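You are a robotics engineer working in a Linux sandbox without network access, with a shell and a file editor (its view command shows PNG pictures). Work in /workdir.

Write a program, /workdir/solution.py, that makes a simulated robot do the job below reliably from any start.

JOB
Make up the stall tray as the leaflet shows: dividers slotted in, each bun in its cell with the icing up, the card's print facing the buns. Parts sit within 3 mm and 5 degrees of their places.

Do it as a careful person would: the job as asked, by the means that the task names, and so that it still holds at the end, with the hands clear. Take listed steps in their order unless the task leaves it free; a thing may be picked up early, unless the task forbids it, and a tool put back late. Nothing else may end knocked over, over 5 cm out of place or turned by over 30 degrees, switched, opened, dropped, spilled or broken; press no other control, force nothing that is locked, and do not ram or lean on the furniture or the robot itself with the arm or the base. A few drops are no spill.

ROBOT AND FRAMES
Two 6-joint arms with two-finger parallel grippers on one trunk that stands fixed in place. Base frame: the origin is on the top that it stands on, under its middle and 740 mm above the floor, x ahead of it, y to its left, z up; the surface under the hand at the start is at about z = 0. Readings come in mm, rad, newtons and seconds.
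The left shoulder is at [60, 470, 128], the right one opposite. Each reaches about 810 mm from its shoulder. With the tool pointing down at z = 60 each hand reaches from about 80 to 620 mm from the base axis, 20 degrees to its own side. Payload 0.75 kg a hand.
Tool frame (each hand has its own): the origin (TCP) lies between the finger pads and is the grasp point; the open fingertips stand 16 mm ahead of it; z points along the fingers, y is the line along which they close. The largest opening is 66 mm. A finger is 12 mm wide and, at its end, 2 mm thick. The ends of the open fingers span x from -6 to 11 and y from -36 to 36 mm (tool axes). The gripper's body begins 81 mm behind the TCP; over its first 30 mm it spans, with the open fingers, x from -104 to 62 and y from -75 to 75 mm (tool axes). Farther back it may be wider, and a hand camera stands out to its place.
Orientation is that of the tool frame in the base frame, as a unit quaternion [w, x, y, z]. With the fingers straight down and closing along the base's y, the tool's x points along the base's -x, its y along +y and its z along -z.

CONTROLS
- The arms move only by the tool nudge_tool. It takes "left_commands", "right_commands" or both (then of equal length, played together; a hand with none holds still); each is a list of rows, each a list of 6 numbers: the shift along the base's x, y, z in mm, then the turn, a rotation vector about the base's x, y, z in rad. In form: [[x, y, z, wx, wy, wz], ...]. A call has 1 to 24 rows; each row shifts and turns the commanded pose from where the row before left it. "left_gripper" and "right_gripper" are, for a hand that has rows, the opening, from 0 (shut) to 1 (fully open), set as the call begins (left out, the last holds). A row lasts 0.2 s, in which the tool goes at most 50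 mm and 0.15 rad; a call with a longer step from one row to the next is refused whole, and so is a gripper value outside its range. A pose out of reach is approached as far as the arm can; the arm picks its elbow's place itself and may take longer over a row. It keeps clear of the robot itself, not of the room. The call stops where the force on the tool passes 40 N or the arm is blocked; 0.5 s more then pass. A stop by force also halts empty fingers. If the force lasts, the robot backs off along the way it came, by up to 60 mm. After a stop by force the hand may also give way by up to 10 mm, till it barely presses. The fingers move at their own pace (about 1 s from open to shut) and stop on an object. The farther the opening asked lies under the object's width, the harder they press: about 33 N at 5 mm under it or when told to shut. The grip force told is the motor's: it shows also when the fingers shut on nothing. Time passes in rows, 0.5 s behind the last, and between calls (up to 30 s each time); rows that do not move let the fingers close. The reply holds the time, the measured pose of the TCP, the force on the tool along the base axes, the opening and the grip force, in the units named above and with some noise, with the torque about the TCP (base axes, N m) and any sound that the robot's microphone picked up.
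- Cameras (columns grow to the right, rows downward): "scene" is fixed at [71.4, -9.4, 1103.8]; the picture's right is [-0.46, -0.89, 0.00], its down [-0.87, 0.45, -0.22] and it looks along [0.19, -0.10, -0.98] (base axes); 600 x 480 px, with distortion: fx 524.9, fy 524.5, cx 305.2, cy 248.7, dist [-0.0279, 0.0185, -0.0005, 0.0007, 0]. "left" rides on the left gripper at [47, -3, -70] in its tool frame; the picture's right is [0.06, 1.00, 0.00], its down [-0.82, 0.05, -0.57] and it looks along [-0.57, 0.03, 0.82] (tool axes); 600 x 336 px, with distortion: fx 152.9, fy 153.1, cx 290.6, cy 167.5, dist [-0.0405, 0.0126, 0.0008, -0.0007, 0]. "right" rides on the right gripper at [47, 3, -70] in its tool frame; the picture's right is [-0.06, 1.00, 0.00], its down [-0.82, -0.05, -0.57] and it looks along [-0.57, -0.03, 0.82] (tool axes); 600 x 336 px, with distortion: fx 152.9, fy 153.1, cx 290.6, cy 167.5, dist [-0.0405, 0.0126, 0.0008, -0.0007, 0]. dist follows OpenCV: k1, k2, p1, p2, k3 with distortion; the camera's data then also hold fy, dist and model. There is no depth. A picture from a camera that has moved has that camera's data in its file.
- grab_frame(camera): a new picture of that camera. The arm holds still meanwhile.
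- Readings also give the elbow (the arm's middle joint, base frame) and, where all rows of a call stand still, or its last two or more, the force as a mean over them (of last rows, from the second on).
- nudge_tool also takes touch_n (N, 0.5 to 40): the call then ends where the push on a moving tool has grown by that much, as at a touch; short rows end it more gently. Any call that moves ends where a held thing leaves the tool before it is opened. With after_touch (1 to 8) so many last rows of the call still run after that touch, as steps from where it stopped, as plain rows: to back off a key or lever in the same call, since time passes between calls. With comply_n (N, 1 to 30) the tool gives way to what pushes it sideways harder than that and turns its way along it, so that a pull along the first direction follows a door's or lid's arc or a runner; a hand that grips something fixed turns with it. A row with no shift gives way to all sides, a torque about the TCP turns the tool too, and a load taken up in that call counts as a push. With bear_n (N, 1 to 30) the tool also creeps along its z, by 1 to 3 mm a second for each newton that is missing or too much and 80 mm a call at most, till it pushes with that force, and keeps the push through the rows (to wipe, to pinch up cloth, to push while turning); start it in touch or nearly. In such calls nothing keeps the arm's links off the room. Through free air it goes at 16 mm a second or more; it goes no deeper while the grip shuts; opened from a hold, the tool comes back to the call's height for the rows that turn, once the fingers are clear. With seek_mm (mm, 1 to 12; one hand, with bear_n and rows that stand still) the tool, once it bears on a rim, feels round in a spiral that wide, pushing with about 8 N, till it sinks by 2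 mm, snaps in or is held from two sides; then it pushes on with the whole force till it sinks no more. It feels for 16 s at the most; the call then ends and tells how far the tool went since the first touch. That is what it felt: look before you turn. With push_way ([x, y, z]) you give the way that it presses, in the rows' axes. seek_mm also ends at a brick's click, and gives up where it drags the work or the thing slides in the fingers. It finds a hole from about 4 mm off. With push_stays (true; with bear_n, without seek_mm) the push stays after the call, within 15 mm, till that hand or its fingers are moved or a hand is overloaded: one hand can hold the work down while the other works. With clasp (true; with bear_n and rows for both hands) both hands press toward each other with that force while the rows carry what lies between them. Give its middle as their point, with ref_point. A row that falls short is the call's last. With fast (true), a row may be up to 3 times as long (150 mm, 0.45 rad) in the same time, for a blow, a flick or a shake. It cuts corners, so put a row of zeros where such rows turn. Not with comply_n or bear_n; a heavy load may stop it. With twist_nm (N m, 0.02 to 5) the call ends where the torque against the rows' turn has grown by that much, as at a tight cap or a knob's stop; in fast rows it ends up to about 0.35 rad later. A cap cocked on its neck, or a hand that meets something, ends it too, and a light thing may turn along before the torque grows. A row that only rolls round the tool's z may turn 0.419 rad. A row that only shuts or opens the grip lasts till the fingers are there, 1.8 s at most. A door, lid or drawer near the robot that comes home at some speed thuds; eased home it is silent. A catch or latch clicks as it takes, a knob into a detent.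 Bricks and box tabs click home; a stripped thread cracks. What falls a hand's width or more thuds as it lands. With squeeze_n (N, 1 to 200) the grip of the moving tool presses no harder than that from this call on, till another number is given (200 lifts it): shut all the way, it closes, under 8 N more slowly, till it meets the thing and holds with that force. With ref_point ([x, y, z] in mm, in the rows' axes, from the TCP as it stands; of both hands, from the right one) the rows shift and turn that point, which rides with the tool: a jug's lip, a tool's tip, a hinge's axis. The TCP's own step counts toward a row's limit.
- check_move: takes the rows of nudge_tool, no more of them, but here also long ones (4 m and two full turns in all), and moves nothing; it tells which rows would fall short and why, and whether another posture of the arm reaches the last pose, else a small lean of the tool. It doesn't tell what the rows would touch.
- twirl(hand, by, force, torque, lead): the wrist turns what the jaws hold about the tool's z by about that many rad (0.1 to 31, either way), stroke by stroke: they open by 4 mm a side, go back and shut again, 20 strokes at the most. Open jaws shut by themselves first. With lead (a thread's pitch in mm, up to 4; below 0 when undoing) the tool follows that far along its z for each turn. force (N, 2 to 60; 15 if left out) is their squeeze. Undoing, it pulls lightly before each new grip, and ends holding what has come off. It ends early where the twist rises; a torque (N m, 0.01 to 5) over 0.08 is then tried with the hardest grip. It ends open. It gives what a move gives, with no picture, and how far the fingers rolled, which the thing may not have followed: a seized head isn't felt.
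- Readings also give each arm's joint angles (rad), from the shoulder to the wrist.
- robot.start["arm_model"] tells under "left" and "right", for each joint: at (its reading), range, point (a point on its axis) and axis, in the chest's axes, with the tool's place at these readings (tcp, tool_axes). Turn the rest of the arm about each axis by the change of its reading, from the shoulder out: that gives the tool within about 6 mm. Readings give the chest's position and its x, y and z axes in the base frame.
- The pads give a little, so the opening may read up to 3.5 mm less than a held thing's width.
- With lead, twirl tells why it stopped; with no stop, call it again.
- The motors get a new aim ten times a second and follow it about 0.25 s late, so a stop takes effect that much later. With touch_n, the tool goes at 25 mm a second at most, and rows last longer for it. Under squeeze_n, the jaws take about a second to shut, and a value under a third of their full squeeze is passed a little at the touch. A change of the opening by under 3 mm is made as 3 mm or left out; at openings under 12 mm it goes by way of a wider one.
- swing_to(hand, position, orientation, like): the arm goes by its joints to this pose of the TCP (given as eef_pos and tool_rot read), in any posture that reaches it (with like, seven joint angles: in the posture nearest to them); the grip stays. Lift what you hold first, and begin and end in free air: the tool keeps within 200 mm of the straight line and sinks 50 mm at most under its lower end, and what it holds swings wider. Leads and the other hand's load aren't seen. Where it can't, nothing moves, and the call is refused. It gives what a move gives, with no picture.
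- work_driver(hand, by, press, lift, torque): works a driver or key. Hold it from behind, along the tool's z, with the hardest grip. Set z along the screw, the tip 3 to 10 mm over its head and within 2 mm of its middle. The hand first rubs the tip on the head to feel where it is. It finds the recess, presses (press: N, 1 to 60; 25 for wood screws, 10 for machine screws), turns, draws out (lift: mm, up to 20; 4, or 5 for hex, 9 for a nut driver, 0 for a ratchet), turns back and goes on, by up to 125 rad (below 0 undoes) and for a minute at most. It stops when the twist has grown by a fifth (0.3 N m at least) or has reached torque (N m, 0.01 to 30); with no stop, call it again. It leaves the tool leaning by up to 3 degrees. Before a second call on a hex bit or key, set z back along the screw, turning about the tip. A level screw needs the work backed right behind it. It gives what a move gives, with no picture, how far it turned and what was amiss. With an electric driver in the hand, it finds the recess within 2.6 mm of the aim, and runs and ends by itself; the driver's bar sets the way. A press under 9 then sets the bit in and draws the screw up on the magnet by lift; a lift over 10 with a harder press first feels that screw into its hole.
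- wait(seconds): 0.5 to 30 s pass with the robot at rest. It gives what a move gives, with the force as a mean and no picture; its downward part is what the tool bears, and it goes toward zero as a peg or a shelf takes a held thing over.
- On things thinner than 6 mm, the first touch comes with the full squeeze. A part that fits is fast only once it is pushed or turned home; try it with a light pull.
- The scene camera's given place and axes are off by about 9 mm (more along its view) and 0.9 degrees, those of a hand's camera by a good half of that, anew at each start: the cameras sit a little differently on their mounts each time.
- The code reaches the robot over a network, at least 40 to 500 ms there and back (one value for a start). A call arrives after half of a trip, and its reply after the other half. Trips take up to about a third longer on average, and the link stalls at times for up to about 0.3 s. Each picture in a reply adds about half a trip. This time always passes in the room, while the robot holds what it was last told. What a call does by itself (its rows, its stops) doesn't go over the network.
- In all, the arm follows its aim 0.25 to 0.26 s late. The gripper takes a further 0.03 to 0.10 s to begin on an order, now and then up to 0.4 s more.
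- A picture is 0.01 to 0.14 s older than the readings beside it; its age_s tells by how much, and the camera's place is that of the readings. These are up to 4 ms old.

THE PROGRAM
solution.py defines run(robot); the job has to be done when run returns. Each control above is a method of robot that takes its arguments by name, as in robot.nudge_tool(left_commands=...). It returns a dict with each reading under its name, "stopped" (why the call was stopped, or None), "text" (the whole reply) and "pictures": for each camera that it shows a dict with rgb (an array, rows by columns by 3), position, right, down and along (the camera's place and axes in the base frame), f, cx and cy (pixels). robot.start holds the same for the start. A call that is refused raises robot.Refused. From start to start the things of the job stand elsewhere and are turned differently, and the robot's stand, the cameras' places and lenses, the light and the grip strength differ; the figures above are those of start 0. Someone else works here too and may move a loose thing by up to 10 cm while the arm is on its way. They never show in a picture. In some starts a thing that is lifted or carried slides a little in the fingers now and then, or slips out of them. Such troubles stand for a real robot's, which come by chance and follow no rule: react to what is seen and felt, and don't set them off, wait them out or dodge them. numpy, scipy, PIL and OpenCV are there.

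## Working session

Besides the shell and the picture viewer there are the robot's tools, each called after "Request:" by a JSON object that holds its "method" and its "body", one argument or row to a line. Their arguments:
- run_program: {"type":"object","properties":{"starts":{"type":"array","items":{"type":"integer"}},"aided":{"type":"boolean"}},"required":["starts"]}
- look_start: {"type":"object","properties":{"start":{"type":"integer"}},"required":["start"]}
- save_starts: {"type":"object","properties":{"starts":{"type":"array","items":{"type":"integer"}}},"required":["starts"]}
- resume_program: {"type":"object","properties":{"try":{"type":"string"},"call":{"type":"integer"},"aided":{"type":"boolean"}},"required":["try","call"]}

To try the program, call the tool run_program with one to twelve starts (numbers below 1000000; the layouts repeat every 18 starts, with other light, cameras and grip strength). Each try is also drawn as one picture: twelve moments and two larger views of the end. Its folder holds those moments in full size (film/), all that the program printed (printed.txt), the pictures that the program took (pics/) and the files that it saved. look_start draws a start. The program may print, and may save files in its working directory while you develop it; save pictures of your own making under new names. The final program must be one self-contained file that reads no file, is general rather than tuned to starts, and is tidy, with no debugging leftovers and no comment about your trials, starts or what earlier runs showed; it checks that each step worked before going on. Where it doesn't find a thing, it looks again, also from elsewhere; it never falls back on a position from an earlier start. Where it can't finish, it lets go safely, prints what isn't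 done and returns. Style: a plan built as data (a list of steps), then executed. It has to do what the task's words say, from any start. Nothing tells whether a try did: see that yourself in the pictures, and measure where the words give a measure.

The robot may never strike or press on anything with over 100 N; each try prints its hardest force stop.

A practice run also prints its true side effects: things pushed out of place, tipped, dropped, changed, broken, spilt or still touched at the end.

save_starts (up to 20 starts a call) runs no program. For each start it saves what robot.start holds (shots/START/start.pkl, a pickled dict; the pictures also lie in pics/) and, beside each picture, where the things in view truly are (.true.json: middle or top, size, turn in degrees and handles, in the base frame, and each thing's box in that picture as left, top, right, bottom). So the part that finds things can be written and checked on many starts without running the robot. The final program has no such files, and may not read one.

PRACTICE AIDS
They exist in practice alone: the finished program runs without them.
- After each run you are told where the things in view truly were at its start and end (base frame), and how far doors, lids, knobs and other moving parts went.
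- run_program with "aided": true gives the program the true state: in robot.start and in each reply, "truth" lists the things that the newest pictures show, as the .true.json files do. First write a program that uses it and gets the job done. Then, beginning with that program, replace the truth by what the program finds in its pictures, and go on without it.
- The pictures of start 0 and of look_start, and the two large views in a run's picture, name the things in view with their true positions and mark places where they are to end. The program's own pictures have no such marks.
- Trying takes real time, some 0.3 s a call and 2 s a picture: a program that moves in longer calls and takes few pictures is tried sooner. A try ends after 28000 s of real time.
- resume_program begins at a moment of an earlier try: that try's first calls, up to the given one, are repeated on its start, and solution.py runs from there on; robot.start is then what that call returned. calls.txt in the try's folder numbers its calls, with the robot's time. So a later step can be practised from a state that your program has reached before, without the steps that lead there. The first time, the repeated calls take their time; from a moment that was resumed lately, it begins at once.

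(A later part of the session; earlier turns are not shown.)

```bash
cd /workdir && cat src/a_geom.py src/b_shapes.py
```

```text
import itertools

import cv2
import numpy as np
from scipy import ndimage, spatial
from scipy.sparse import csgraph

# ---------------------------------------------------------------- geometry (mm, rad)

EX, EY, EZ = np.eye(3)
DEG = np.pi / 180


def rot(w):
    return cv2.Rodrigues(np.asarray(w, float))[0]


def rotvec(R):
    s = np.array([R[2, 1] - R[1, 2], R[0, 2] - R[2, 0], R[1, 0] - R[0, 1]]) / 2
    c, n = (np.trace(R) - 1) / 2, np.linalg.norm(s)
    if c < -0.99:
        return cv2.Rodrigues(np.ascontiguousarray(R))[0].ravel()
    return s * (np.arctan2(n, c) / n if n > 1e-12 else 1.0)


def pose(p=(0, 0, 0), R=np.eye(3)):
    T = np.eye(4)
    T[:3, :3], T[:3, 3] = R, p
    return T


def flat(x, y, z=0.0, yaw=0.0):
    return pose((x, y, z), rot(EZ * yaw))


def twist(v):
    return pose(v[:3], rot(v[3:]))


def untwist(T):
    return np.r_[T[:3, 3], rotvec(T[:3, :3])]


def inv(T):
    return pose(-T[:3, :3].T @ T[:3, 3], T[:3, :3].T)


def apply(T, P):
    return np.asarray(P, float) @ T[:3, :3].T + T[:3, 3]


def gap(A, B):
    """Shift and turn, in the outer frame's axes, that take pose B to pose A."""
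    return np.r_[A[:3, 3] - B[:3, 3], rotvec(A[:3, :3] @ B[:3, :3].T)]


def moved(T, v):
    """Pose T shifted by v[:3] and turned about its own origin by v[3:], in the outer frame's axes."""
    return pose(T[:3, 3] + v[:3], rot(v[3:]) @ T[:3, :3] if len(v) > 3 else T[:3, :3])


def raised(T, height):
    return moved(T, height * EZ)


def yaw_of(T):
    return np.arctan2(T[1, 0], T[0, 0])


def wrap(a):
    return (a + np.pi) % (2 * np.pi) - np.pi


def unit(v):
    return v / np.maximum(np.linalg.norm(v, axis=-1, keepdims=True), 1e-9)


def quat_to_rot(q):
    q = unit(np.asarray(q, float))
    return rot(unit(q[1:]) * 2 * np.arctan2(np.linalg.norm(q[1:]), q[0]))


def adjoint(T):
    """Carries a small shift and turn from the frame that T places to the outer frame."""
    R = T[:3, :3]
    return np.block([[R, np.cross(T[:3, 3], R.T).T], [np.zeros((3, 3)), R]])


def spread(*sigmas):
    return np.diag(np.square(sigmas))


def box_distance(P, lo, hi):
    """Signed distance of points from axis-parallel boxes."""
    d = np.maximum(lo - P, P - hi)
    return np.linalg.norm(np.maximum(d, 0), axis=-1) + np.minimum(d.max(-1), 0)


def box_points(box, pitch):
    """Points on the faces of a box (x0, x1, y0, y1, z0, z1)."""
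    box = np.reshape(box, (3, 2))
    ticks = [np.linspace(a, b, int(np.ceil((b - a) / pitch)) + 1) for a, b in box]
    P = np.stack(np.meshgrid(*ticks), -1).reshape(-1, 3)
    return P[((P == box[:, 0]) | (P == box[:, 1])).any(1)]


class Trouble(Exception):
    """A step did not work."""


# ---------------------------------------------------------------- shapes

TABLE_COLOUR, CRUST = np.array([[120.0, 125.0, 118.0], [130.0, 80.0, 15.0]])


def ramp(value, low, high):
    return np.clip((value - low) / (high - low), 0, 1)


def likeness(shade, colour, slack):
    """How well (0 to 1) log colours over the table's match a colour in brightness, red over green, green over blue."""
    off = (shade - np.log((colour + 4) / (TABLE_COLOUR + 4))) @ [[1 / 3, 1, 0], [1 / 3, -1, 1], [1 / 3, 0, -1]]
    return ramp(np.abs(off / slack).max(-1), 1.2, 0.8)


def cast_rays(bodies, origin, ways):
    """How far each ray runs till it meets one of the placed bodies, and the colour there."""
    nearest, colour = np.full(len(ways), np.inf), np.tile(TABLE_COLOUR, (len(ways), 1))
    for body, T in bodies:
        t, c = body.cast(apply(inv(T), origin), ways @ T[:3, :3])
        nearer = t < nearest
        nearest[nearer], colour[nearer] = t[nearer], c[nearer]
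    return nearest, colour


class Shape:
    """A body with edges: points on them, their directions, and the edge that each point is on."""

    SPACING, ASIDE, HIDES_ITSELF = 3, 1, True

    def set_edges(self, edges):
        length = np.linalg.norm(edges[:, 1] - edges[:, 0], axis=1)
        count = np.maximum(np.round(length), 2).astype(int)
        self.edges, self.edge_of = edges, np.repeat(np.arange(len(count)), count)
        share = np.concatenate([(np.arange(n) + 0.5) / n for n in count])
        a, b = edges[self.edge_of, 0], edges[self.edge_of, 1]
        self.points, self.ways = a + share[:, None] * (b - a), unit(b - a)
        self.to_end = np.minimum(share, 1 - share) * length[self.edge_of]

    def outline(self, view, T, others):
        """Visible edge points, the normals in the picture, the step in log colour across them, edge numbers."""
        P = apply(T, self.points)
        uv = view.project(P)
        run = (view.project(P + 0.1 * self.ways @ T[:3, :3].T) - uv) * 10
        scale = np.linalg.norm(run, axis=1)
        seen = view.shows(P) & (self.to_end * scale > 1.2)
        seen &= np.diff(np.floor(np.cumsum(scale * seen) / self.SPACING), prepend=-1) > 0
        i, bodies, eye = np.flatnonzero(seen), [(self, T), *others], np.zeros(3)
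        i = i[cast_rays(bodies if self.HIDES_ITSELF else others, eye, P[i])[0] > 1 - 0.05 / P[i, 2]]
        normal = unit(run[i]) @ [[0, 1], [-1, 0]]
        aside = np.c_[normal / view.focal, np.zeros(len(i))] * self.ASIDE
        before, behind = (cast_rays(bodies, eye, P[i] / P[i, 2:] + s * aside)[1] for s in (-1, 1))
        return self.points[i], normal, np.log(behind / before), self.edge_of[i]

    def judge(self, profile, wanted):
        """The size of each step along colour profiles across the outline, and how like an edge it is (0 to 1)."""
        rise, level = profile[:, 5:-1] - profile[:, 1:-5], (profile[:, 5:-1] + profile[:, 1:-5]) / 2 + 12
        known = np.abs(wanted).max(1) > 0.05
        way = unit(np.where(known[:, None], wanted, 1.0))[:, None]
        size, relative = (rise * way).sum(-1), (rise / level * way).sum(-1)
        size[~known], relative[~known] = np.abs(size[~known]), 0.7 * np.abs(relative[~known])
        return size, ramp(relative, 0.08, 0.48)


class Solid(Shape):
    """Blocks less cuts, each (x0, x1, y0, y1, z0, z1); colours of the faces toward -x, +x, -y, +y, -z, +z.

    The arms keep a berth from it besides their own."""

    def __init__(self, blocks, cuts, colours, berth=0.0):
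        self.colours, self.berth = np.array(colours, float), berth
        blocks, cuts = np.reshape(blocks, (-1, 3, 2)), np.reshape(cuts, (-1, 3, 2))
        ticks = [np.unique(np.round(np.r_[blocks[:, k].ravel(), cuts[:, k].ravel()], 6)) for k in range(3)]
        mids = np.stack(np.meshgrid(*[(t[1:] + t[:-1]) / 2 for t in ticks], indexing="ij"), -1)[..., None, :]

        def inside(boxes):
            return ((mids > boxes[:, :, 0]) & (mids < boxes[:, :, 1])).all(-1).any(-1)

        full = inside(blocks) & ~inside(cuts)
        self.boxes = self._merge(full.copy(), ticks)
        self.bounds = np.array([self.boxes[:, 0].min(0), self.boxes[:, 1].max(0)])
        self.set_edges(self._edges(full, ticks))

    @staticmethod
    def _merge(left, ticks):
        boxes = []
        while left.any():
            lo = np.argwhere(left)[0]
            hi = lo + 1
            for k, grow in enumerate(np.eye(3, dtype=int)):
                while hi[k] < left.shape[k] and left[tuple(map(slice, lo, hi + grow))].all():
                    hi[k] += 1
            left[tuple(map(slice, lo, hi))] = False
            boxes.append([[ticks[k][i[k]] for k in range(3)] for i in (lo, hi)])
        return np.array(boxes)

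    @staticmethod
    def _edges(full, ticks):
        edges = []
        for k in range(3):
            a, b = (k + 1) % 3, (k + 2) % 3
            f = np.pad(full, 1).transpose(a, b, k).astype(int)
            code = f[:-1, :-1] + 2 * f[1:, :-1] + 4 * f[:-1, 1:] + 8 * f[1:, 1:]
            code[~np.isin(code, (1, 2, 4, 8, 7, 11, 13, 14))] = 0
            for i, j in np.argwhere(code.any(-1)):
                breaks = np.flatnonzero(np.diff(code[i, j]))
                for s, e in zip(breaks[:-1], breaks[1:]):
                    if code[i, j, e]:
                        ends = np.zeros((2, 3))
                        ends[:, a], ends[:, b], ends[:, k] = ticks[a][i], ticks[b][j], (ticks[k][s], ticks[k][e])
                        edges.append(ends)
        return np.array(edges)

    def cast(self, origin, ways):
        ways = np.where(np.abs(ways) < 1e-9, 1e-9, ways)
        t = (self.boxes[None] - origin) / ways[:, None, None, :]
        near, far = np.minimum(t[:, :, 0], t[:, :, 1]), np.maximum(t[:, :, 0], t[:, :, 1]).min(-1)
        enter = near.max(-1)
        enter[(enter > far) | (enter < 0)] = np.inf
        rays, box = np.arange(len(ways)), enter.argmin(1)
        axis = near[rays, box].argmax(-1)
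        return enter[rays, box], self.colours[2 * axis + (ways[rays, axis] < 0)]

    def distance(self, P):
        return box_distance(P[:, None], self.boxes[:, 0], self.boxes[:, 1]).min(1) - self.berth


class Group(Shape):
    """Placed solids that move as one, with riders whose own edges are left out."""

    def __init__(self, parts, riders=()):
        self.parts = [*parts, *riders]
        self.set_edges(np.vstack([apply(T, solid.edges) for solid, T in parts]))

    def cast(self, origin, ways):
        return cast_rays(self.parts, origin, ways)


class Dome(Shape):
    """A bun, with its origin at its middle and the icing toward z; slack is how far the icing's tint may be off."""

    SPACING, ASIDE, HIDES_ITSELF = 2, 2, False
    RADIUS, HALF_HEIGHT, WAIST, POWERS = 27.0, 19.0, -1.0, (4.0, 2.8)

    def __init__(self, icing, light):
        self.icing, self.slack = np.array(icing, float), (light, 0.19, 0.27)
        self.bounds = np.outer([-1, 1], [self.RADIUS, self.RADIUS, self.HALF_HEIGHT])
        self.skin = self._skin(72, 41)
        self.faces = np.unique(spatial.ConvexHull(self._skin(20, 11)).equations.round(4), axis=0)

    def _skin(self, around, up):
        turn, rise = np.meshgrid(np.arange(around) * 2 * np.pi / around, np.linspace(-1.4, 1.4, up))
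        power = np.where(rise < 0, *self.POWERS)
        scale = (np.cos(rise) ** power + np.abs(np.sin(rise)) ** power) ** (-1 / power)
        r, z = self.RADIUS * np.cos(rise) * scale, np.sin(rise) * scale
        z = self.WAIST + z * (self.HALF_HEIGHT - np.sign(z) * self.WAIST)
        return np.stack([r * np.cos(turn), r * np.sin(turn), z], -1).reshape(-1, 3)

    def outline(self, view, T, others):
        P = apply(T, self.skin)
        rim = cv2.convexHull((P[:, :2] / np.maximum(P[:, 2:], 1)).astype(np.float32), returnPoints=False).ravel()
        self.points = self.skin[rim]
        run = (np.roll(self.points, -1, axis=0) - np.roll(self.points, 1, axis=0)) / 2
        self.ways, self.to_end, self.edge_of = run, np.full(len(rim), 99), np.arange(len(rim)) * 6 // len(rim)
        return super().outline(view, T, others)

    def judge(self, profile, wanted):
        """The outline may be icing or crust anywhere; a step from crust to icing is not it."""
        judge = super().judge
        size, strength = np.maximum(judge(profile, wanted), judge(profile, wanted + np.log(CRUST / self.icing)))
        _, green, blue = profile[:, :-6].transpose(2, 0, 1) + 4
        return size, strength * ramp(green / blue, 3.2, 2.2)

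    def cast(self, origin, ways):
        rate, height = ways @ self.faces[:, :3].T, self.faces[:, :3] @ origin + self.faces[:, 3]
        t = -height / np.where(np.abs(rate) < 1e-9, 1e-9, rate)
        enter, leave = np.where(rate < 0, t, -1e9).max(1), np.where(rate < 0, 1e9, t).min(1)
        return np.where((enter > 0) & (enter < leave), enter, np.inf), np.tile(self.icing, (len(ways), 1))

    def distance(self, P):
        return (P @ self.faces[:, :3].T + self.faces[:, 3]).max(1)


class Fingers(Shape):
    """The gripper's fingers at an opening, in the tool frame, as its own camera sees them."""

    LINES = np.array([[[7.4, -0.2, 16.0], [0.5, -0.2, 16.0]], [[-4.1, 0.3, 10.8], [-27.4, 6.9, -50.9]],
                      [[16.4, 20.7, -28.5], [8.9, 3.2, 10.1]], [[6.4, 4.7, -29.0], [9.1, 6.2, -42.8]],
                      [[12.3, 6.5, -46.0], [17.9, 7.1, -52.2]], [[15.9, 7.5, -55.0], [4.3, 7.5, -55.0]]])
    HULLS = ([[8, 0, 16], [-2, 0, 16], [8, 2, 16], [-2, 2, 16], [17, 5.5, -39], [19, 26, -40], [-30, 7.5, -57]],
             [[x, y, z] for x, z in ((17, -38), (26, -47), (27.5, -53), (23, -59), (-25, -62)) for y in (7.5, 29)],
             [[x, y, z] for x, z in ((19, -58), (20, -80), (-22, -58), (-24, -80)) for y in (8, 30)])

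    def __init__(self, opening):
        half = EY * opening / 2
        self.hulls = [(np.array(hull) + half) * [1, s, 1] for hull in self.HULLS for s in (1, -1)]
        self.set_edges(np.vstack([self.LINES + half, ((self.LINES + half) * [1, -1, 1])[:, ::-1]]))

    def outline(self, view, T, others):
        P = apply(T, self.points)
        i = np.flatnonzero(view.shows(P))
        run = view.project(P[i] + 0.1 * self.ways[i] @ T[:3, :3].T) - view.project(P[i])
        return self.points[i], unit(run) @ [[0, 1], [-1, 0]], np.ones((len(i), 3)), self.edge_of[i]


# ---------------------------------------------------------------- the kit
# Tray frame: origin on the table under the middle of the cells, y toward the wall with the card's slot.
# A plate (divider or card) has its origin at the middle of its lower edge, x along it and z up.

DARK_WOOD = [(65, 40, 24)] * 5 + [(125, 85, 62)]
LIGHT_WOOD = [(105, 75, 35)] * 5 + [(200, 165, 105)]
PRINT, PAPER = (150, 125, 40), (200, 195, 180)
PITCH, FLOOR, RIM = 72.0, 6.0, 28.0

TRAY = Solid([(-153.5, 153.5, -81.3, 97.5, 0, RIM)],
             [(-141.6, 141.6, -69.6, 69.6, FLOOR, RIM), (-146.6, 146.6, -3.2, 3.2, FLOOR, RIM),
              (-41.4, 41.4, 81.35, 85.6, FLOOR, RIM)]
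             + [(k * PITCH - 3.2, k * PITCH + 3.2, -74.6, 74.6, FLOOR, RIM) for k in (-1, 0, 1)], DARK_WOOD)
STAND = Solid([(-150, 150, -78, 78, 0, 6), (-120, -110, -78, 78, 0, 14), (-30, -20, -78, 78, 0, 14),
               (105, 115, 42, 78, 0, 14), (60, 70, -38, -2, 0, 24), (110, 120, -38, -2, 0, 24)], [], DARK_WOOD)
LONG = Solid([(-146, 146, -2.5, 2.5, 0, 22)],
             [(k * PITCH - 3.1, k * PITCH + 3.1, -3, 3, 11, 22) for k in (-1, 0, 1)], LIGHT_WOOD)
SHORT = Solid([(-74, 74, -2.5, 2.5, 0, 22)], [(-3.1, 3.1, -3, 3, 0, 11)], LIGHT_WOOD)
CARD = Solid([(-40, 40, -1.5, 1.5, 0, 70)], [], [PAPER, PAPER, PRINT, (150, 148, 135), PAPER, (235, 232, 220)], 4)
BUNS = {"strawberry bun": Dome((222, 133, 156), 0.5), "vanilla bun": Dome((222, 217, 199), 0.3),
        "pandan bun": Dome((125, 168, 71), 0.6), "chocolate bun": Dome((65, 46, 39), 0.55)}
LEAFLET = Solid([(0, 1, -210, 210, 0, 297)], [], [(215, 212, 195)] * 6)
LEAFLET_LEAN = pose(8 * EZ, rot(EY * 30 * DEG))
```

```bash
cd /workdir && cat src/c_vision.py
```

```text
# ---------------------------------------------------------------- fitting shapes to pictures

WIDE = ((14, 6), (8, 3), (4, 1.5), (2.5, 0.7), (2, 0.45))
NEAR = ((6, 2.5), (3, 1.2), (2, 0.6), (2, 0.45))


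class View:
    """A picture with its lens, the camera's pose as told, and a mask of what the robot does not hide."""

    def __init__(self, camera, picture):
        self.camera, self.image = camera, picture["rgb"].astype(np.float32)
        self.focal = np.array([picture["f"], picture.get("fy", picture["f"])])
        self.centre = np.array([picture["cx"], picture["cy"]])
        self.dist = np.array(picture.get("dist", np.zeros(5)), float)
        U, _, V = np.linalg.svd(np.array([picture["right"], picture["down"], picture["along"]]).T)
        self.told = pose(picture["position"], U @ V)
        self.free = np.ones(self.image.shape[:2], np.uint8)

    def project(self, P):
        z = np.maximum(P[..., 2], 1e-3)
        x, y = np.clip(P[..., 0] / z, -2.6, 2.6), np.clip(P[..., 1] / z, -2.6, 2.6)
        k1, k2, p1, p2, k3 = self.dist
        r2 = x * x + y * y
        g = 1 + r2 * (k1 + r2 * (k2 + r2 * k3))
        return np.stack([x * g + 2 * p1 * x * y + p2 * (r2 + 2 * x * x),
                         y * g + 2 * p2 * x * y + p1 * (r2 + 2 * y * y)], -1) * self.focal + self.centre

    def shows(self, P):
        """Whether points, in the camera's frame, lie in the free part of the picture."""
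        uv = np.round(self.project(P)).astype(int)
        seen = (P[..., 2] > 15) & (np.hypot(P[..., 0], P[..., 1]) < 1.9 * P[..., 2])
        seen &= ((uv > 2) & (uv < np.array(self.free.shape[::-1]) - 3)).all(-1)
        seen[seen] = self.free[uv[seen][:, 1], uv[seen][:, 0]] > 0
        return seen

    def hide(self, P, margin):
        """Masks out the convex hull of points in the camera's frame."""
        P = P[P[:, 2] > 3]
        if len(P) > 2:
            hull = cv2.convexHull(np.round(self.project(P)).astype(np.int32))
            cv2.fillConvexPoly(self.free, hull, 0)
            cv2.polylines(self.free, [hull], True, 0, 2 * margin + 1)

    def colours(self, uv):
        uv = uv.astype(np.float32)
        return cv2.remap(self.image, uv[..., 0], uv[..., 1], cv2.INTER_LINEAR, borderMode=cv2.BORDER_REPLICATE)

    def steps(self, shape, uv, normal, wanted, reach):
        """Offsets along the normals, and how strongly the shape's edge shows there (0 to 1)."""
        s = np.arange(-reach - 2, reach + 2.1, 0.5)
        line, along = uv[:, None] + s[:, None] * normal[:, None], (normal @ [[0, -1], [1, 0]])[:, None]
        size, strength = shape.judge(sum(self.colours(line + k * along) for k in (-1, 0, 1)) / 3, wanted)
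        a, b, c = size[:, :-2], size[:, 1:-1], size[:, 2:]
        peak = (b > a) & (b >= c) & (b > 0)
        return s[4:-4] + 0.25 * (c - a) / np.maximum(2 * b - a - c, 1e-6) * peak, strength[:, 1:-1] * peak


class Fit:
    """The pose T of a shape in a camera's frame, drawn from a guess onto the edges in the picture.

    doubt is the covariance of the guess and info what the picture tells, both in the shape's own frame;
    score (0 to 1) is how much of the outline was found."""

    def __init__(self, view, shape, guess, doubt, others=(), stages=WIDE, start=None):
        self.T = guess if start is None else start
        prior = np.linalg.inv(doubt)
        for reach, sigma in stages:
            self.points, normal, wanted, edge = shape.outline(view, self.T, others)
            self.count, self.score, self.info = len(edge), 0.0, np.zeros((6, 6))
            if self.count < 8:
                self.found = np.zeros(self.count)
                return
            origin = view.project(apply(self.T, self.points))
            offset, strength = view.steps(shape, origin, normal, wanted, reach)
            crowd = 1 + np.bincount(edge)[edge] / 15
            for _ in range(6):
                P = apply(self.T, self.points)
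                uv = view.project(P)
                G = np.stack([((view.project(P + 0.01 * e) - uv) * normal).sum(1) for e in self.T[:3, :3].T], 1) * 100
                J = np.c_[G, np.cross(self.points, G)]
                miss = offset - ((uv - origin) * normal).sum(1)[:, None]
                likely = strength * np.exp(-0.5 * (miss / sigma) ** 2)
                total = likely.sum(1)
                self.found = total / (total + 0.15)
                weighted = J.T * (self.found / sigma ** 2 / crowd)
                self.info = weighted @ J
                pull = weighted @ ((likely * miss).sum(1) / (total + 1e-9)) - prior @ untwist(inv(guess) @ self.T)
                self.T = self.T @ twist(np.linalg.solve(self.info + prior, pull))
            plain = np.clip(np.abs(wanted).max(1) / 0.4, 0.15, 1)
            self.score = float(self.found @ plain / plain.sum())


def best_fit(view, shape, guess, doubt, others=(), good=0.72):
    """A fit from the guess and, if that is poor, from starts all over its doubt."""
    loose = 4 * doubt + spread(3, 3, 3, 0.02, 0.02, 0.02)
    best = Fit(view, shape, guess, loose, others, NEAR)
    starts = np.random.default_rng(0).normal(size=(24, 6)) @ np.linalg.cholesky(doubt).T * 1.3
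    for start in [np.zeros(6), *starts]:
        if best.score > good:
            break
        fit = Fit(view, shape, guess, loose, others, WIDE, guess @ twist(start))
        if fit.score > best.score and fit.count > 0.5 * best.count:
            best = fit
    return best


class TopView:
    """A picture laid out on a level plane; shade is the log of its colours over the bare table's there."""

    STEP = 3.0
    XY = np.stack(np.meshgrid(np.arange(-60, 820, STEP), np.arange(-820, 900, STEP), indexing="ij"), -1)

    def __init__(self, view, eye, z):
        x, y = self.XY.transpose(2, 0, 1)
        P = apply(inv(eye), np.stack([x, y, np.full_like(x, z)], -1))
        self.seen, colour = view.shows(P), np.log(view.colours(view.project(P)) + 4)
        bench = self.seen & (x > 0) & (x < 480) & (np.abs(y) < 620) & (np.ptp(colour, axis=-1) < 0.3)
        bench &= colour.min(-1) > 3.6
        x, y = np.clip(x, 0, 520) / 300 - 1, np.clip(y, -620, 620) / 500
        terms = np.stack([x ** 0, x, y, x * x, x * y, y * y], -1)
        A, b = np.vstack([terms[bench], np.eye(6)[:1]])[::-7], np.vstack([colour[bench], np.log(TABLE_COLOUR)])[::-7]
        left = b - np.median(b, axis=0)
        for scale in (0.3, 0.15, 0.1, 0.06):
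            weighted = A.T / (1 + (left ** 2).sum(1) / (3 * scale ** 2)) ** 2
            table = np.linalg.solve(weighted @ A + np.diag([0, 3, 3, 6, 6, 6]), weighted @ b)
            left = b - A @ table
        self.shade = colour - terms @ table

    def peaks(self, marks, kernel, size, yaws, least, apart, most):
        """The poses at which a kernel, a function of x and y that reaches as far as size, meets the marks best."""
        n = int(size / self.STEP) + 1
        offsets = np.stack(np.meshgrid(*[np.arange(-n, n + 1) * self.STEP] * 2, indexing="ij"), -1)
        evidence, maps = np.where(self.seen, marks - 0.4, 0).astype(np.float32), []
        for yaw in yaws:
            weights = kernel(*(offsets @ rot(EZ * yaw)[:2, :2]).transpose(2, 0, 1)).astype(np.float32)
            best = np.maximum(0.6 * weights, -0.4 * weights).sum()
            maps.append(cv2.filter2D(evidence, -1, weights / best, borderType=cv2.BORDER_CONSTANT))
        merit, turn, poses = np.max(maps, 0), np.argmax(maps, 0), []
        while len(poses) < most and merit.max() > least:
            i, j = np.unravel_index(merit.argmax(), merit.shape)
            poses.append(flat(*self.XY[i, j], 0, yaws[turn[i, j]]))
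            cv2.circle(merit, (int(j), int(i)), int(apart / self.STEP), -1.0, -1)
        return poses

    def wood(self):
        r, g, b = self.shade.transpose(2, 0, 1)
        return ramp(r - g, 0.08, 0.23) * ramp(r - b, 0.12, 0.32) * (r < 0.7)

    def fixtures(self):
        """Poses of wooden rectangles of about the size of the tray and the stand."""
        def kernel(x, y):
            out = np.maximum(np.abs(x) - 152, np.abs(y) - 85)
            return np.select([out < -15, out < 0, out < 15], [0.5, 2.0, -2.0], 0)
        return self.peaks(self.wood(), kernel, 195, np.arange(0, 180, 3) * DEG, 0.15, 100, 3)

    def leaflets(self):
        """Poses of the feet of the white boards, with x pointing behind them."""
        def kernel(x, y):
            behind = np.select([np.abs(y) < 210, np.abs(y) < 240], [1.0, -1.0], 0) * ((x > 0) & (x < 45))
            return behind - 2.0 * ((x > -20) & (x <= 0) & (np.abs(y) < 210))
        white = cv2.morphologyEx(ramp(self.shade[..., :2].min(-1), 0.08, 0.25), cv2.MORPH_CLOSE, np.ones((9, 9)))
        return self.peaks(white, kernel, 250, np.arange(-40, 41, 2) * DEG, 0.3, 380, 2)

    def buns(self, shape):
        """Poses of round patches of a bun's icing and crust."""
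        def kernel(x, y):
            return np.select([np.hypot(x, y) < r for r in (21, 30, 39)], [1.0, 0.0, -0.35], 0)
        icing, crust = likeness(self.shade, shape.icing, shape.slack), likeness(self.shade, CRUST, (1.0, 0.25, 0.7))
        return self.peaks(icing + 0.5 * crust, kernel, 39, [0.0], 0.4, 45, 6)

    def bare(self):
        grey = (np.ptp(self.shade, axis=-1) < 0.14) & (self.shade.max(-1) < 0.22) & (self.shade.min(-1) > -0.6)
        return grey & self.seen
```

```bash
cd /workdir && cat src/d_arm.py src/e_bench.py
```

```text
# ---------------------------------------------------------------- the arms
# Joints: waist, shoulder, elbow, forearm roll, wrist, tool roll.

UPPER_ARM, FOREARM, HAND = (59.4, 0.0, 300.0), 300.0, 200.0
LOWEST = np.array([-2.9, -1.7, 0.55, -1.5, 0.2, -2.97])
HIGHEST = np.array([2.9, 1.15, 2.95, 1.5, 2.12, 2.97])
FULL_OPENING = 66.0
MOUNTS = {"left": twist([47.2051, -2.9418, -70.0181, -0.49, -0.461, 1.4597]),
          "right": twist([47.208, 2.6684, -70.0647, -0.4685, -0.4974, 1.5745])}
HOUSING = np.vstack([box_points(box, 22) for box in ((-40, 62, -75, 75, -125, -81), (-106, -40, -28, 28, -160, -81),
                                                     (-38, 38, -42, 42, -230, -125))])


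def finger_points(opening):
    """Points on both fingers, in the tool frame."""
    z = np.array([16, 11, 5, -3, -12, -22, -32, -44, -58, -70, -80])
    back, front = np.interp(z, (-58, 16), (-30, -3)), np.interp(z, (-50, -28, 16), (27, 17, 9))
    inner, outer = np.interp(z, (-55, 16), (7, 0)), np.interp(z, (-50, -28, 10, 16), (29, 21, 3.5, 2))
    P = np.vstack([np.c_[x, y + opening / 2, z] for x in np.linspace(back, front, 4) for y in (inner, outer)])
    return np.vstack([P, P * [1, -1, 1]])


def tool_pose(p, heading, lean=0.0):
    """The tool at p, pointing down and by lean toward the heading, its camera looking that way."""
    return pose(p, rot(EZ * heading) @ rot(EY * (np.pi - lean)))


class Arm:
    """One arm, in terms of its readings. Its soft joints are led by their sag and friction."""

    def __init__(self, robot, side):
        self.robot, self.side, self.mount = robot, side, MOUNTS[side]
        self.shoulder = np.add(robot.start["arm_model"][side]["point"][1], robot.start["chest position"])
        self.trim, self.aim = np.zeros((2, 6)), None
        self.read(robot.start)

    def links(self, q):
        """Poses of the elbow, the wrist and the tool."""
        elbow = pose(self.shoulder, rot(EZ * q[0]) @ rot(EY * q[1])) @ pose(UPPER_ARM, rot(EY * q[2]) @ rot(EZ * q[3]))
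        wrist = elbow @ pose(EZ * FOREARM, rot(EY * q[4]) @ rot(EZ * q[5]))
        return elbow, wrist, wrist @ pose(EZ * HAND)

    def forward(self, q):
        return self.links(q)[2]

    def inverse(self, T):
        x, y, z = T[:3, 3] - HAND * T[:3, 2] - self.shoulder
        upper, crook = np.linalg.norm(UPPER_ARM), np.arctan2(UPPER_ARM[0], UPPER_ARM[2])
        bend = np.arccos(np.clip((x * x + y * y + z * z - upper ** 2 - FOREARM ** 2) / (2 * upper * FOREARM), -1, 1))
        tip = np.arctan2(np.hypot(x, y), z) - np.arctan2(FOREARM * np.sin(bend), upper + FOREARM * np.cos(bend))
        waist = np.arctan2(y, x)
        M = (rot(EZ * waist) @ rot(EY * (tip + bend))).T @ T[:3, :3]
        return np.array([waist, tip - crook, bend + crook, np.arctan2(M[1, 2], M[0, 2]),
                         np.arccos(np.clip(M[2, 2], -1, 1)), np.arctan2(M[2, 1], -M[2, 0])])

    def read(self, reply):
        self.q = self.inverse(pose(reply[self.side + "_eef_pos"], quat_to_rot(reply[self.side + "_tool_rot"])))
        self.opening, self.angles = reply[self.side + "_opening"], list(reply[self.side + "_joint angles"])

    def lead(self, q, way):
        """The joint aim that has the arm at q while its joints run the given ways (-1 to 1)."""
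        sag = np.array([0, -16 * np.sin(q[1] + 0.2) - 10 * np.sin(q[1] + q[2]), -8, 0, 0, 0])
        friction = np.array([2, 11 + 0.38 * abs(sag[1]), 9, 4, 5, 2.5])
        return q + (sag + way * friction) / 1000 + self.trim[0] + way * self.trim[1]

    def take_charge(self):
        """Sets the aim to where the arm stands, for when it is not known where the aim lies."""
        self.aim = self.forward(self.lead(self.q, 0))
        w = rotvec(self.aim[:3, :3])
        half = np.linalg.norm(w) / 2
        self.read(self.robot.swing_to(hand=self.side, position=self.aim[:3, 3].tolist(), like=self.angles,
                                      orientation=[np.cos(half), *(unit(w) * np.sin(half))]))

    def send(self, aims, **options):
        """Runs the commanded pose through the aims."""
        rows = []
        for aim in aims:
            step = gap(aim, self.aim)
            parts = int(max(np.linalg.norm(step[:3]) / 48, np.linalg.norm(step[3:]) / 0.145)) + 1
            rows, self.aim = rows + [(step / parts).tolist()] * parts, aim
        for chunk in np.array_split(rows, (len(rows) + 23) // 24):
            reply = self.robot.nudge_tool(**{self.side + "_commands": chunk.tolist()}, **options)
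            self.read(reply)
            reason = reply["stopped"] or next((key for key in reply if "out of reach" in key), None)
            if reason:
                self.take_charge()
                raise Trouble(f"the {self.side} arm was stopped: {reason}")

    def follow(self, path, rest=True, **options):
        """Leads the joints along a path, a row for each point; at rest the lead is taken off so that they stay."""
        aims, way = [], np.zeros(6)
        for q, step in zip(path, np.diff(np.vstack([self.q, path]), axis=0)):
            way = np.clip(way + step / 0.0006, -1, 1)
            aims.append(self.forward(self.lead(q, way)))
        self.send(aims + ([aims[-1]] * 2 + [self.forward(self.lead(path[-1], 0))] if rest else []), **options)
        return way

    def reach(self, path, **options):
        """Follows a path through free air and learns from where the joints end."""
        way = self.follow(path, **options)
        short = np.clip(path[-1] - self.q, -0.008, 0.008) * (np.abs(way) == 1)
        self.trim = np.clip(self.trim + 0.3 * np.array([short, short * way]), -0.008, 0.008)

    def set_opening(self, opening, **options):
        self.send([self.aim], **{self.side + "_gripper": float(np.clip(opening / FULL_OPENING, 0, 1))}, **options)


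class Belief:
    """A Kalman filter over the errors of both arms and the scene camera and the places of tray and stand.

    An arm has six joint offsets, two joints' give under its weight, and the shift and turn of its hand."""

    SLOTS = {"left": np.r_[0:14], "right": np.r_[14:28], "scene": np.r_[28:34], "tray": np.r_[34:37],
             "stand": np.r_[37:40]}
    SCATTER = {"hand": spread(0.5, 0.5, 0.5, *[0.15 * DEG] * 3), "scene": spread(1.5, 1.5, 6, 0.02, 0.02, 0.3 * DEG)}

    def __init__(self, arms):
        arm = [*np.array([1.2, 1.5, 1.5, 2.5, 2, 2, 0.4, 0.4]) * DEG, 1, 1, 1, *[0.4 * DEG] * 3]
        self.arms, self.x = arms, np.zeros(40)
        self.P = spread(*arm, *arm, 6, 6, 9, *[0.6 * DEG] * 3, *[1.0] * 6)

    @staticmethod
    def _offsets(e, q):
        return e[:6] + [0, e[6] * np.sin(q[1] + 0.2), e[7] * np.sin(q[1] + q[2]), 0, 0, 0]

    def tool(self, arm, q=None, x=None):
        """Where the tool truly is at the readings q."""
        q, e = arm.q if q is None else q, (self.x if x is None else x)[self.SLOTS[arm.side]]
        return arm.forward(q + self._offsets(e, q)) @ twist(e[8:])

    def joints(self, arm, T):
        """The readings at which the tool truly is at T."""
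        e = self.x[self.SLOTS[arm.side]]
        q = arm.inverse(T @ inv(twist(e[8:])))
        return q - self._offsets(e, q - e[:6])

    def eye(self, view, x=None):
        if view.camera == "scene":
            return view.told @ twist((self.x if x is None else x)[self.SLOTS["scene"]])
        arm = self.arms[view.camera]
        return self.tool(arm, arm.inverse(view.told @ inv(MOUNTS[arm.side])), x) @ arm.mount

    def place(self, name, x=None):
        px, py, yaw = (self.x if x is None else x)[self.SLOTS[name]]
        return flat(px, py, 0, yaw)

    def put(self, name, T):
        i = self.SLOTS[name]
        self.x[i], self.P[i], self.P[:, i] = (T[0, 3], T[1, 3], yaw_of(T)), 0, 0
        self.loosen(name, 25, 4 * DEG)

    def loosen(self, name, shift, turn):
        i = self.SLOTS[name]
        self.P[np.ix_(i, i)] += spread(shift, shift, turn)

    def _linear(self, view, name, x, around):
        """How the thing's pose in the camera differs from around, and how that changes with the state."""
        def miss(x):
            return untwist(inv(self.eye(view, x) @ around) @ self.place(name, x))
        base, J = miss(x), np.zeros((6, len(x)))
        for i in np.r_[self.SLOTS[view.camera], self.SLOTS[name]]:
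            J[:, i] = (miss(x + 1e-5 * np.eye(len(x))[i]) - base) / 1e-5
        return base, J

    def scatter(self, view):
        return self.SCATTER["scene" if view.camera == "scene" else "hand"]

    def expect(self, view, name):
        """The pose in which the camera should see the thing, and its covariance."""
        guess = inv(self.eye(view)) @ self.place(name)
        J = self._linear(view, name, self.x, guess)[1]
        return guess, J @ self.P @ J.T + self.scatter(view)

    def learn(self, view, name, fit):
        """Takes in a fit. Gives the thing's pose as this picture has it, which holds best close to this posture."""
        noise = np.linalg.inv(fit.info + 1e-6 * np.eye(6)) + self.scatter(view)
        guess, doubt = self.expect(view, name)
        miss = untwist(inv(guess) @ fit.T)
        if miss @ np.linalg.solve(doubt + noise, miss) > 25:
            self.loosen(name, 25, 4 * DEG)
        x = self.x
        for _ in range(4):
            miss, J = self._linear(view, name, x, fit.T)
            gain = np.linalg.solve(J @ self.P @ J.T + noise, J @ self.P).T
            x = self.x + gain @ (J @ (x - self.x) - miss)
        keep = np.eye(len(x)) - gain @ J
        self.x, self.P = x, keep @ self.P @ keep.T + gain @ noise @ gain.T
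        guess = inv(self.eye(view)) @ self.place(name)
        pull = fit.info @ untwist(inv(guess) @ fit.T)
        return self.place(name) @ twist(np.linalg.solve(fit.info + np.linalg.inv(self.scatter(view)), pull))


def paced(arm, corners, speed):
    """Joint rows along straight joint moves between the corners, eased in and out; speed in mm a row."""
    fine = np.vstack([corners[:1], *(np.linspace(a, b, 7)[1:] for a, b in zip(corners[:-1], corners[1:]))])
    poses = [arm.forward(q) for q in fine]
    steps = np.array([gap(b, a) for a, b in zip(poses[:-1], poses[1:])])
    rows = np.r_[0, np.cumsum(np.maximum(np.linalg.norm(steps[:, :3], axis=1),
                                         300 * np.linalg.norm(steps[:, 3:], axis=1)) / speed + 1e-6)]
    pace = np.r_[0.4, 0.8, np.ones(max(int(np.ceil(rows[-1] - 2.3)), 0)), 0.7, 0.3, 0.1]
    when = np.cumsum(pace) / pace.sum() * rows[-1]
    return np.array([np.interp(when, rows, joint) for joint in fine.T]).T


# ---------------------------------------------------------------- what stands where

POLE = Solid([(-50, 50, -50, 50, 0, 90), (-100, 25, -25, 25, 0, 600)], [], [TABLE_COLOUR] * 6)
PLINTH = Solid([(-200, 105, -105, 105, 0, 22), (-70, 70, -70, 70, 0, 170)], [], [TABLE_COLOUR] * 6)
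BOARD = Solid([(-4, 170, -214, 214, -12, 302)], [], [TABLE_COLOUR] * 6)
CLUTTER_HEIGHT = 100.0
BUN_DOUBT = spread(8, 8, 3, 0.001, 0.001, 0.001)
BALL = np.array([[x, y, z] for x in (-1, 0, 1) for y in (-1, 0, 1) for z in (-1, 0, 1)], float)


class Part:
    """A loose thing: what it is on (table, stand, tray or a hand; "lost" if that is not known) and its pose there."""

    def __init__(self, name, shape, on, at):
        self.name, self.shape, self.on, self.at, self.doubt = name, shape, on, at, None
        self.hull = shape.skin[::37] if isinstance(shape, Dome) else box_points(shape.bounds.T, 12)


class Bench:
    """The robot's picture of the work table, kept up from its cameras."""

    def __init__(self, robot):
        self.robot, self.arms = robot, {side: Arm(robot, side) for side in MOUNTS}
        self.belief, self.found, self.leaflets = Belief(self.arms), set(), []
        self.parts = [Part("long divider", LONG, "stand", flat(0, 60, 6)), Part("card", CARD, "stand", flat(90, -19.5, 6))]
        self.parts += [Part("short divider", SHORT, "stand", flat(-70, y, 6)) for y in (20, -20, -60)]
        self.parts += [Part(name, shape, "lost", None) for name, shape in BUNS.items() for _ in range(2)]
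        self.charted, self.to_clutter = np.zeros(TopView.XY.shape[:2], bool), None

    def frame(self, name):
        if name in self.arms:
            return self.belief.tool(self.arms[name])
        return np.eye(4) if name == "table" else self.belief.place(name)

    def where(self, part):
        return self.frame(part.on) @ part.at

    def on(self, name):
        return [part for part in self.parts if part.on == name]

    def load(self, arm):
        return [apply(part.at, part.hull) for part in self.on(arm.side)]

    def bodies(self, but=()):
        """The kit as placed shapes, but for the given parts and all that is on the given carriers."""
        fixtures = [(shape, self.frame(name)) for name, shape in (("tray", TRAY), ("stand", STAND))
                    if name in self.found and name not in but]
        carriers = [name for name in ("table", *self.found, *self.arms) if name not in but]
        return fixtures + [(part.shape, self.where(part)) for part in self.parts
                           if part.on in carriers and part not in but]

    def limbs(self, arm):
        """Sets of points whose hulls cover the arm."""
        elbow, wrist, _ = arm.links(arm.q)
        joints, tool = [arm.shoulder * [1, 1, 0], arm.shoulder, elbow[:3, 3], wrist[:3, 3]], self.frame(arm.side)
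        return ([np.vstack([a + 55 * unit(BALL), b + 55 * unit(BALL)]) for a, b in zip(joints[:-1], joints[1:])]
                + [apply(tool, HOUSING), apply(tool, finger_points(arm.opening))])

    def look(self, camera):
        view = View(camera, self.robot.grab_frame(camera=camera)["pictures"][camera])
        if camera in self.arms:
            self.arms[camera].q = self.arms[camera].inverse(view.told @ inv(MOUNTS[camera]))
        self.mask(view)
        return view

    def mask(self, view):
        view.free[:] = 1
        back = inv(self.belief.eye(view))
        for arm in self.arms.values():
            if arm.side == view.camera:
                for hull in Fingers(arm.opening).hulls:
                    view.hide(apply(inv(arm.mount), hull), 2)
            else:
                for limb in self.limbs(arm):
                    view.hide(apply(back, limb), 3)

    def find_fingers(self, view):
        """Learns how the camera sits on its hand from the fingers in its picture; tells whether they were found."""
        arm, told = self.arms[view.camera], inv(MOUNTS[view.camera])
        view.free[:], carry = 1, adjoint(inv(told))
        doubt, fingers = carry @ spread(3, 3, 6, *[0.35 * DEG] * 3) @ carry.T, Fingers(arm.opening)
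        fit = max((Fit(view, fingers, told, doubt, (), WIDE, pose((x, 0, z)) @ told)
                   for x in (-6, -2, 2, 6) for z in (-12, -6, 0, 6, 12)), key=lambda fit: fit.score)
        if fit.score > 0.66:
            arm.mount = inv(fit.T)
        self.mask(view)
        return fit.score > 0.66

    def fixture(self, name):
        plates, buns = ([(part.shape, part.at) for part in self.on(name) if isinstance(part.shape, kind)]
                        for kind in (Solid, Dome))
        return Group([(TRAY if name == "tray" else STAND, np.eye(4)), *plates], buns)

    def others(self, view, but):
        back = inv(self.belief.eye(view))
        return [(shape, back @ T) for shape, T in self.bodies(but)]

    def sight(self, view, name):
        """The pose of the tray or stand as the picture has it, or None where it is not seen near its place."""
        fit = best_fit(view, self.fixture(name), *self.belief.expect(view, name), self.others(view, [name]))
        return self.belief.learn(view, name, fit) if fit.score > 0.5 and fit.count > 120 else None

    def search(self, view, name):
        """Looks for the tray or stand all over the picture; tells whether it was found."""
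        eye, fits = self.belief.eye(view), []
        for spot in TopView(view, eye, 18).fixtures():
            rivals = {(other, turn): Fit(view, self.fixture(other), inv(eye) @ spot @ flat(0, 0, 0, turn) @ flat(0, y),
                                         spread(12, 12, 8, 0.04, 0.04, 0.06))
                      for other, y in (("tray", -8), ("stand", 0)) for turn in (0, np.pi)}
            first, second = sorted(rivals, key=lambda key: -rivals[key].score)[:2]
            if first[0] == name and rivals[first].score > max(0.55, rivals[second].score + 0.04):
                fits.append(rivals[first])
        fits = [fit for fit in fits if fit.count > 120]
        if fits:
            self.belief.put(name, eye @ max(fits, key=lambda fit: fit.score).T)
            self.found.add(name)
        return bool(fits) and self.sight(view, name) is not None

    def find_leaflets(self, view):
        eye = self.belief.eye(view)
        for foot in TopView(view, eye, 0).leaflets():
            guess = inv(eye) @ foot @ LEAFLET_LEAN
            fit = best_fit(view, LEAFLET, guess, spread(10, 25, 5, 0.005, 0.01, 0.03), self.others(view, []))
            if fit.score > 0.7 and fit.count > 120:
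                T = eye @ fit.T
                self.leaflets = [old for old in self.leaflets if np.linalg.norm(gap(old, T)[:3]) > 250] + [T]

    def find_print(self, view):
        """Turns the card on the stand round, in thought, if its print proves to be on the other face."""
        for card in (part for part in self.on("stand") if part.shape is CARD and "stand" in self.found):
            T = inv(self.belief.eye(view)) @ self.where(card)
            P, facing = apply(T, [[x, 0, z] for x in range(-20, 21, 5) for z in range(30, 61, 5)]), inv(T)[:3, 3]
            if view.shows(P).all() and abs(unit(facing)[1]) > 0.25:
                _, green, blue = view.colours(view.project(P)[None])[0].T + 4
                if (np.median(green / blue) > 1.6) != (facing[1] < 0):
                    card.at = card.at @ flat(0, 0, 0, np.pi)

    def find_buns(self, view):
        """Brings the places of the loose buns up to date from all that the picture shows of them."""
        eye = self.belief.eye(view)
        top, boards = TopView(view, eye, 28), [(LEAFLET, inv(eye) @ T) for T in self.leaflets]
        for name, shape in BUNS.items():
            loose = [part for part in self.parts if part.name == name and part.on in ("table", "lost")]
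            known = [self.where(part)[:2, 3] for part in self.parts
                     if isinstance(part.shape, Dome) and part not in loose and part.on != "lost"]
            others, pairs = self.others(view, loose) + boards, []
            for spot in top.buns(shape) if loose else ():
                fit = Fit(view, shape, inv(eye) @ raised(spot, shape.HALF_HEIGHT), BUN_DOUBT, others, NEAR)
                T = pose((eye @ fit.T)[:3, 3])
                if fit.score > 0.52 and fit.count > 25 and all(np.linalg.norm(T[:2, 3] - xy) > 35 for xy in known):
                    pairs += [(140 - fit.score if part.on == "lost" else np.linalg.norm(gap(T, part.at)[:2]), part, T)
                              for part in loose]
            while pairs and min(pair[0] for pair in pairs) < 140:
                _, part, T = min(pairs, key=lambda pair: pair[0])
                part.on, part.at = "table", T
                pairs = [pair for pair in pairs if pair[1] is not part and pair[2] is not T]

    def chart(self, view):
        """Notes where the table is bare or bears the kit; on all the rest something may stand."""
        self.charted |= TopView(view, self.belief.eye(view), 0).bare()
        ground = np.dstack([TopView.XY, np.zeros(self.charted.shape)])
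        for shape, T in self.bodies(self.arms):
            self.charted |= box_distance(apply(inv(T), ground), *shape.bounds) < 40
        clutter = ndimage.binary_opening(~self.charted, np.ones((5, 5)))
        self.to_clutter = ndimage.distance_transform_edt(~clutter) * TopView.STEP

    def leeway(self, P):
        """Distance of points from where unknown things may stand."""
        cells = (P[:, :2] - TopView.XY[0, 0]).T / TopView.STEP
        aside = 0 if self.to_clutter is None else ndimage.map_coordinates(self.to_clutter, cells, order=0)
        return np.hypot(aside, np.maximum(P[:, 2] - CLUTTER_HEIGHT, 0)) - np.maximum(CLUTTER_HEIGHT - P[:, 2], 0) * (aside == 0)

    def clearance(self, P, but=(), floor=True):
        """Distance of points from the table and all that stands on it."""
        fixed = [(POLE, np.eye(4))] + [(PLINTH, flat(*arm.shoulder[:2])) for arm in self.arms.values()]
        room = P[:, 2].copy() if floor else np.full(len(P), np.inf)
        for shape, T in self.bodies(but) + fixed + [(BOARD, T) for T in self.leaflets]:
            Q = apply(inv(T), P)
            rough = box_distance(Q, *shape.bounds)
            near = rough < 15
            rough[near] = shape.distance(Q[near])
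            room = np.minimum(room, rough)
        return room

    def flesh(self, arm, q, opening, load):
        """Points on the forearm, the hand and its load, and how far the arm reaches out around each."""
        hand = np.vstack([HOUSING, finger_points(opening), *load])
        forearm = np.linspace(*[T[:3, 3] for T in arm.links(q)[:2]], 8)
        girth = np.r_[np.full(8, 45), np.full(len(HOUSING), 8), np.zeros(len(hand) - len(HOUSING))]
        return np.vstack([forearm, apply(self.belief.tool(arm, q), hand)]), girth

    def room(self, arm, postures, opening, load=(), but=(), wary=False):
        """How much room the arm and its load (sets of points in the tool frame) have in each of the postures.

        Wary, it also counts on unknown things, and on a bun anywhere on the table."""
        points, girths = zip(*(self.flesh(arm, q, opening, load) for q in postures))
        P = np.vstack(points)
        room = self.clearance(P, [*but, *self.arms])
        if wary:
            room = np.min([room, self.leeway(P), P[:, 2] - 2 * Dome.HALF_HEIGHT + 8], axis=0)
        return (room.reshape(len(postures), -1) - girths[0]).min(1)

    def apart(self, arm, postures, opening, other, other_q, other_opening, load=()):
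        """How much room the arm has in each of the postures beside the other arm."""
        P, girth = self.flesh(other, other_q, other_opening, self.load(other) if other_q is other.q else ())
        tree, room = spatial.cKDTree(P), []
        for q in postures:
            Q, own = self.flesh(arm, q, opening, load)
            distance, nearest = tree.query(Q, distance_upper_bound=130)
            room.append((np.minimum(distance, 130) - own - np.r_[girth, 0][nearest]).min())
        return np.array(room)
```

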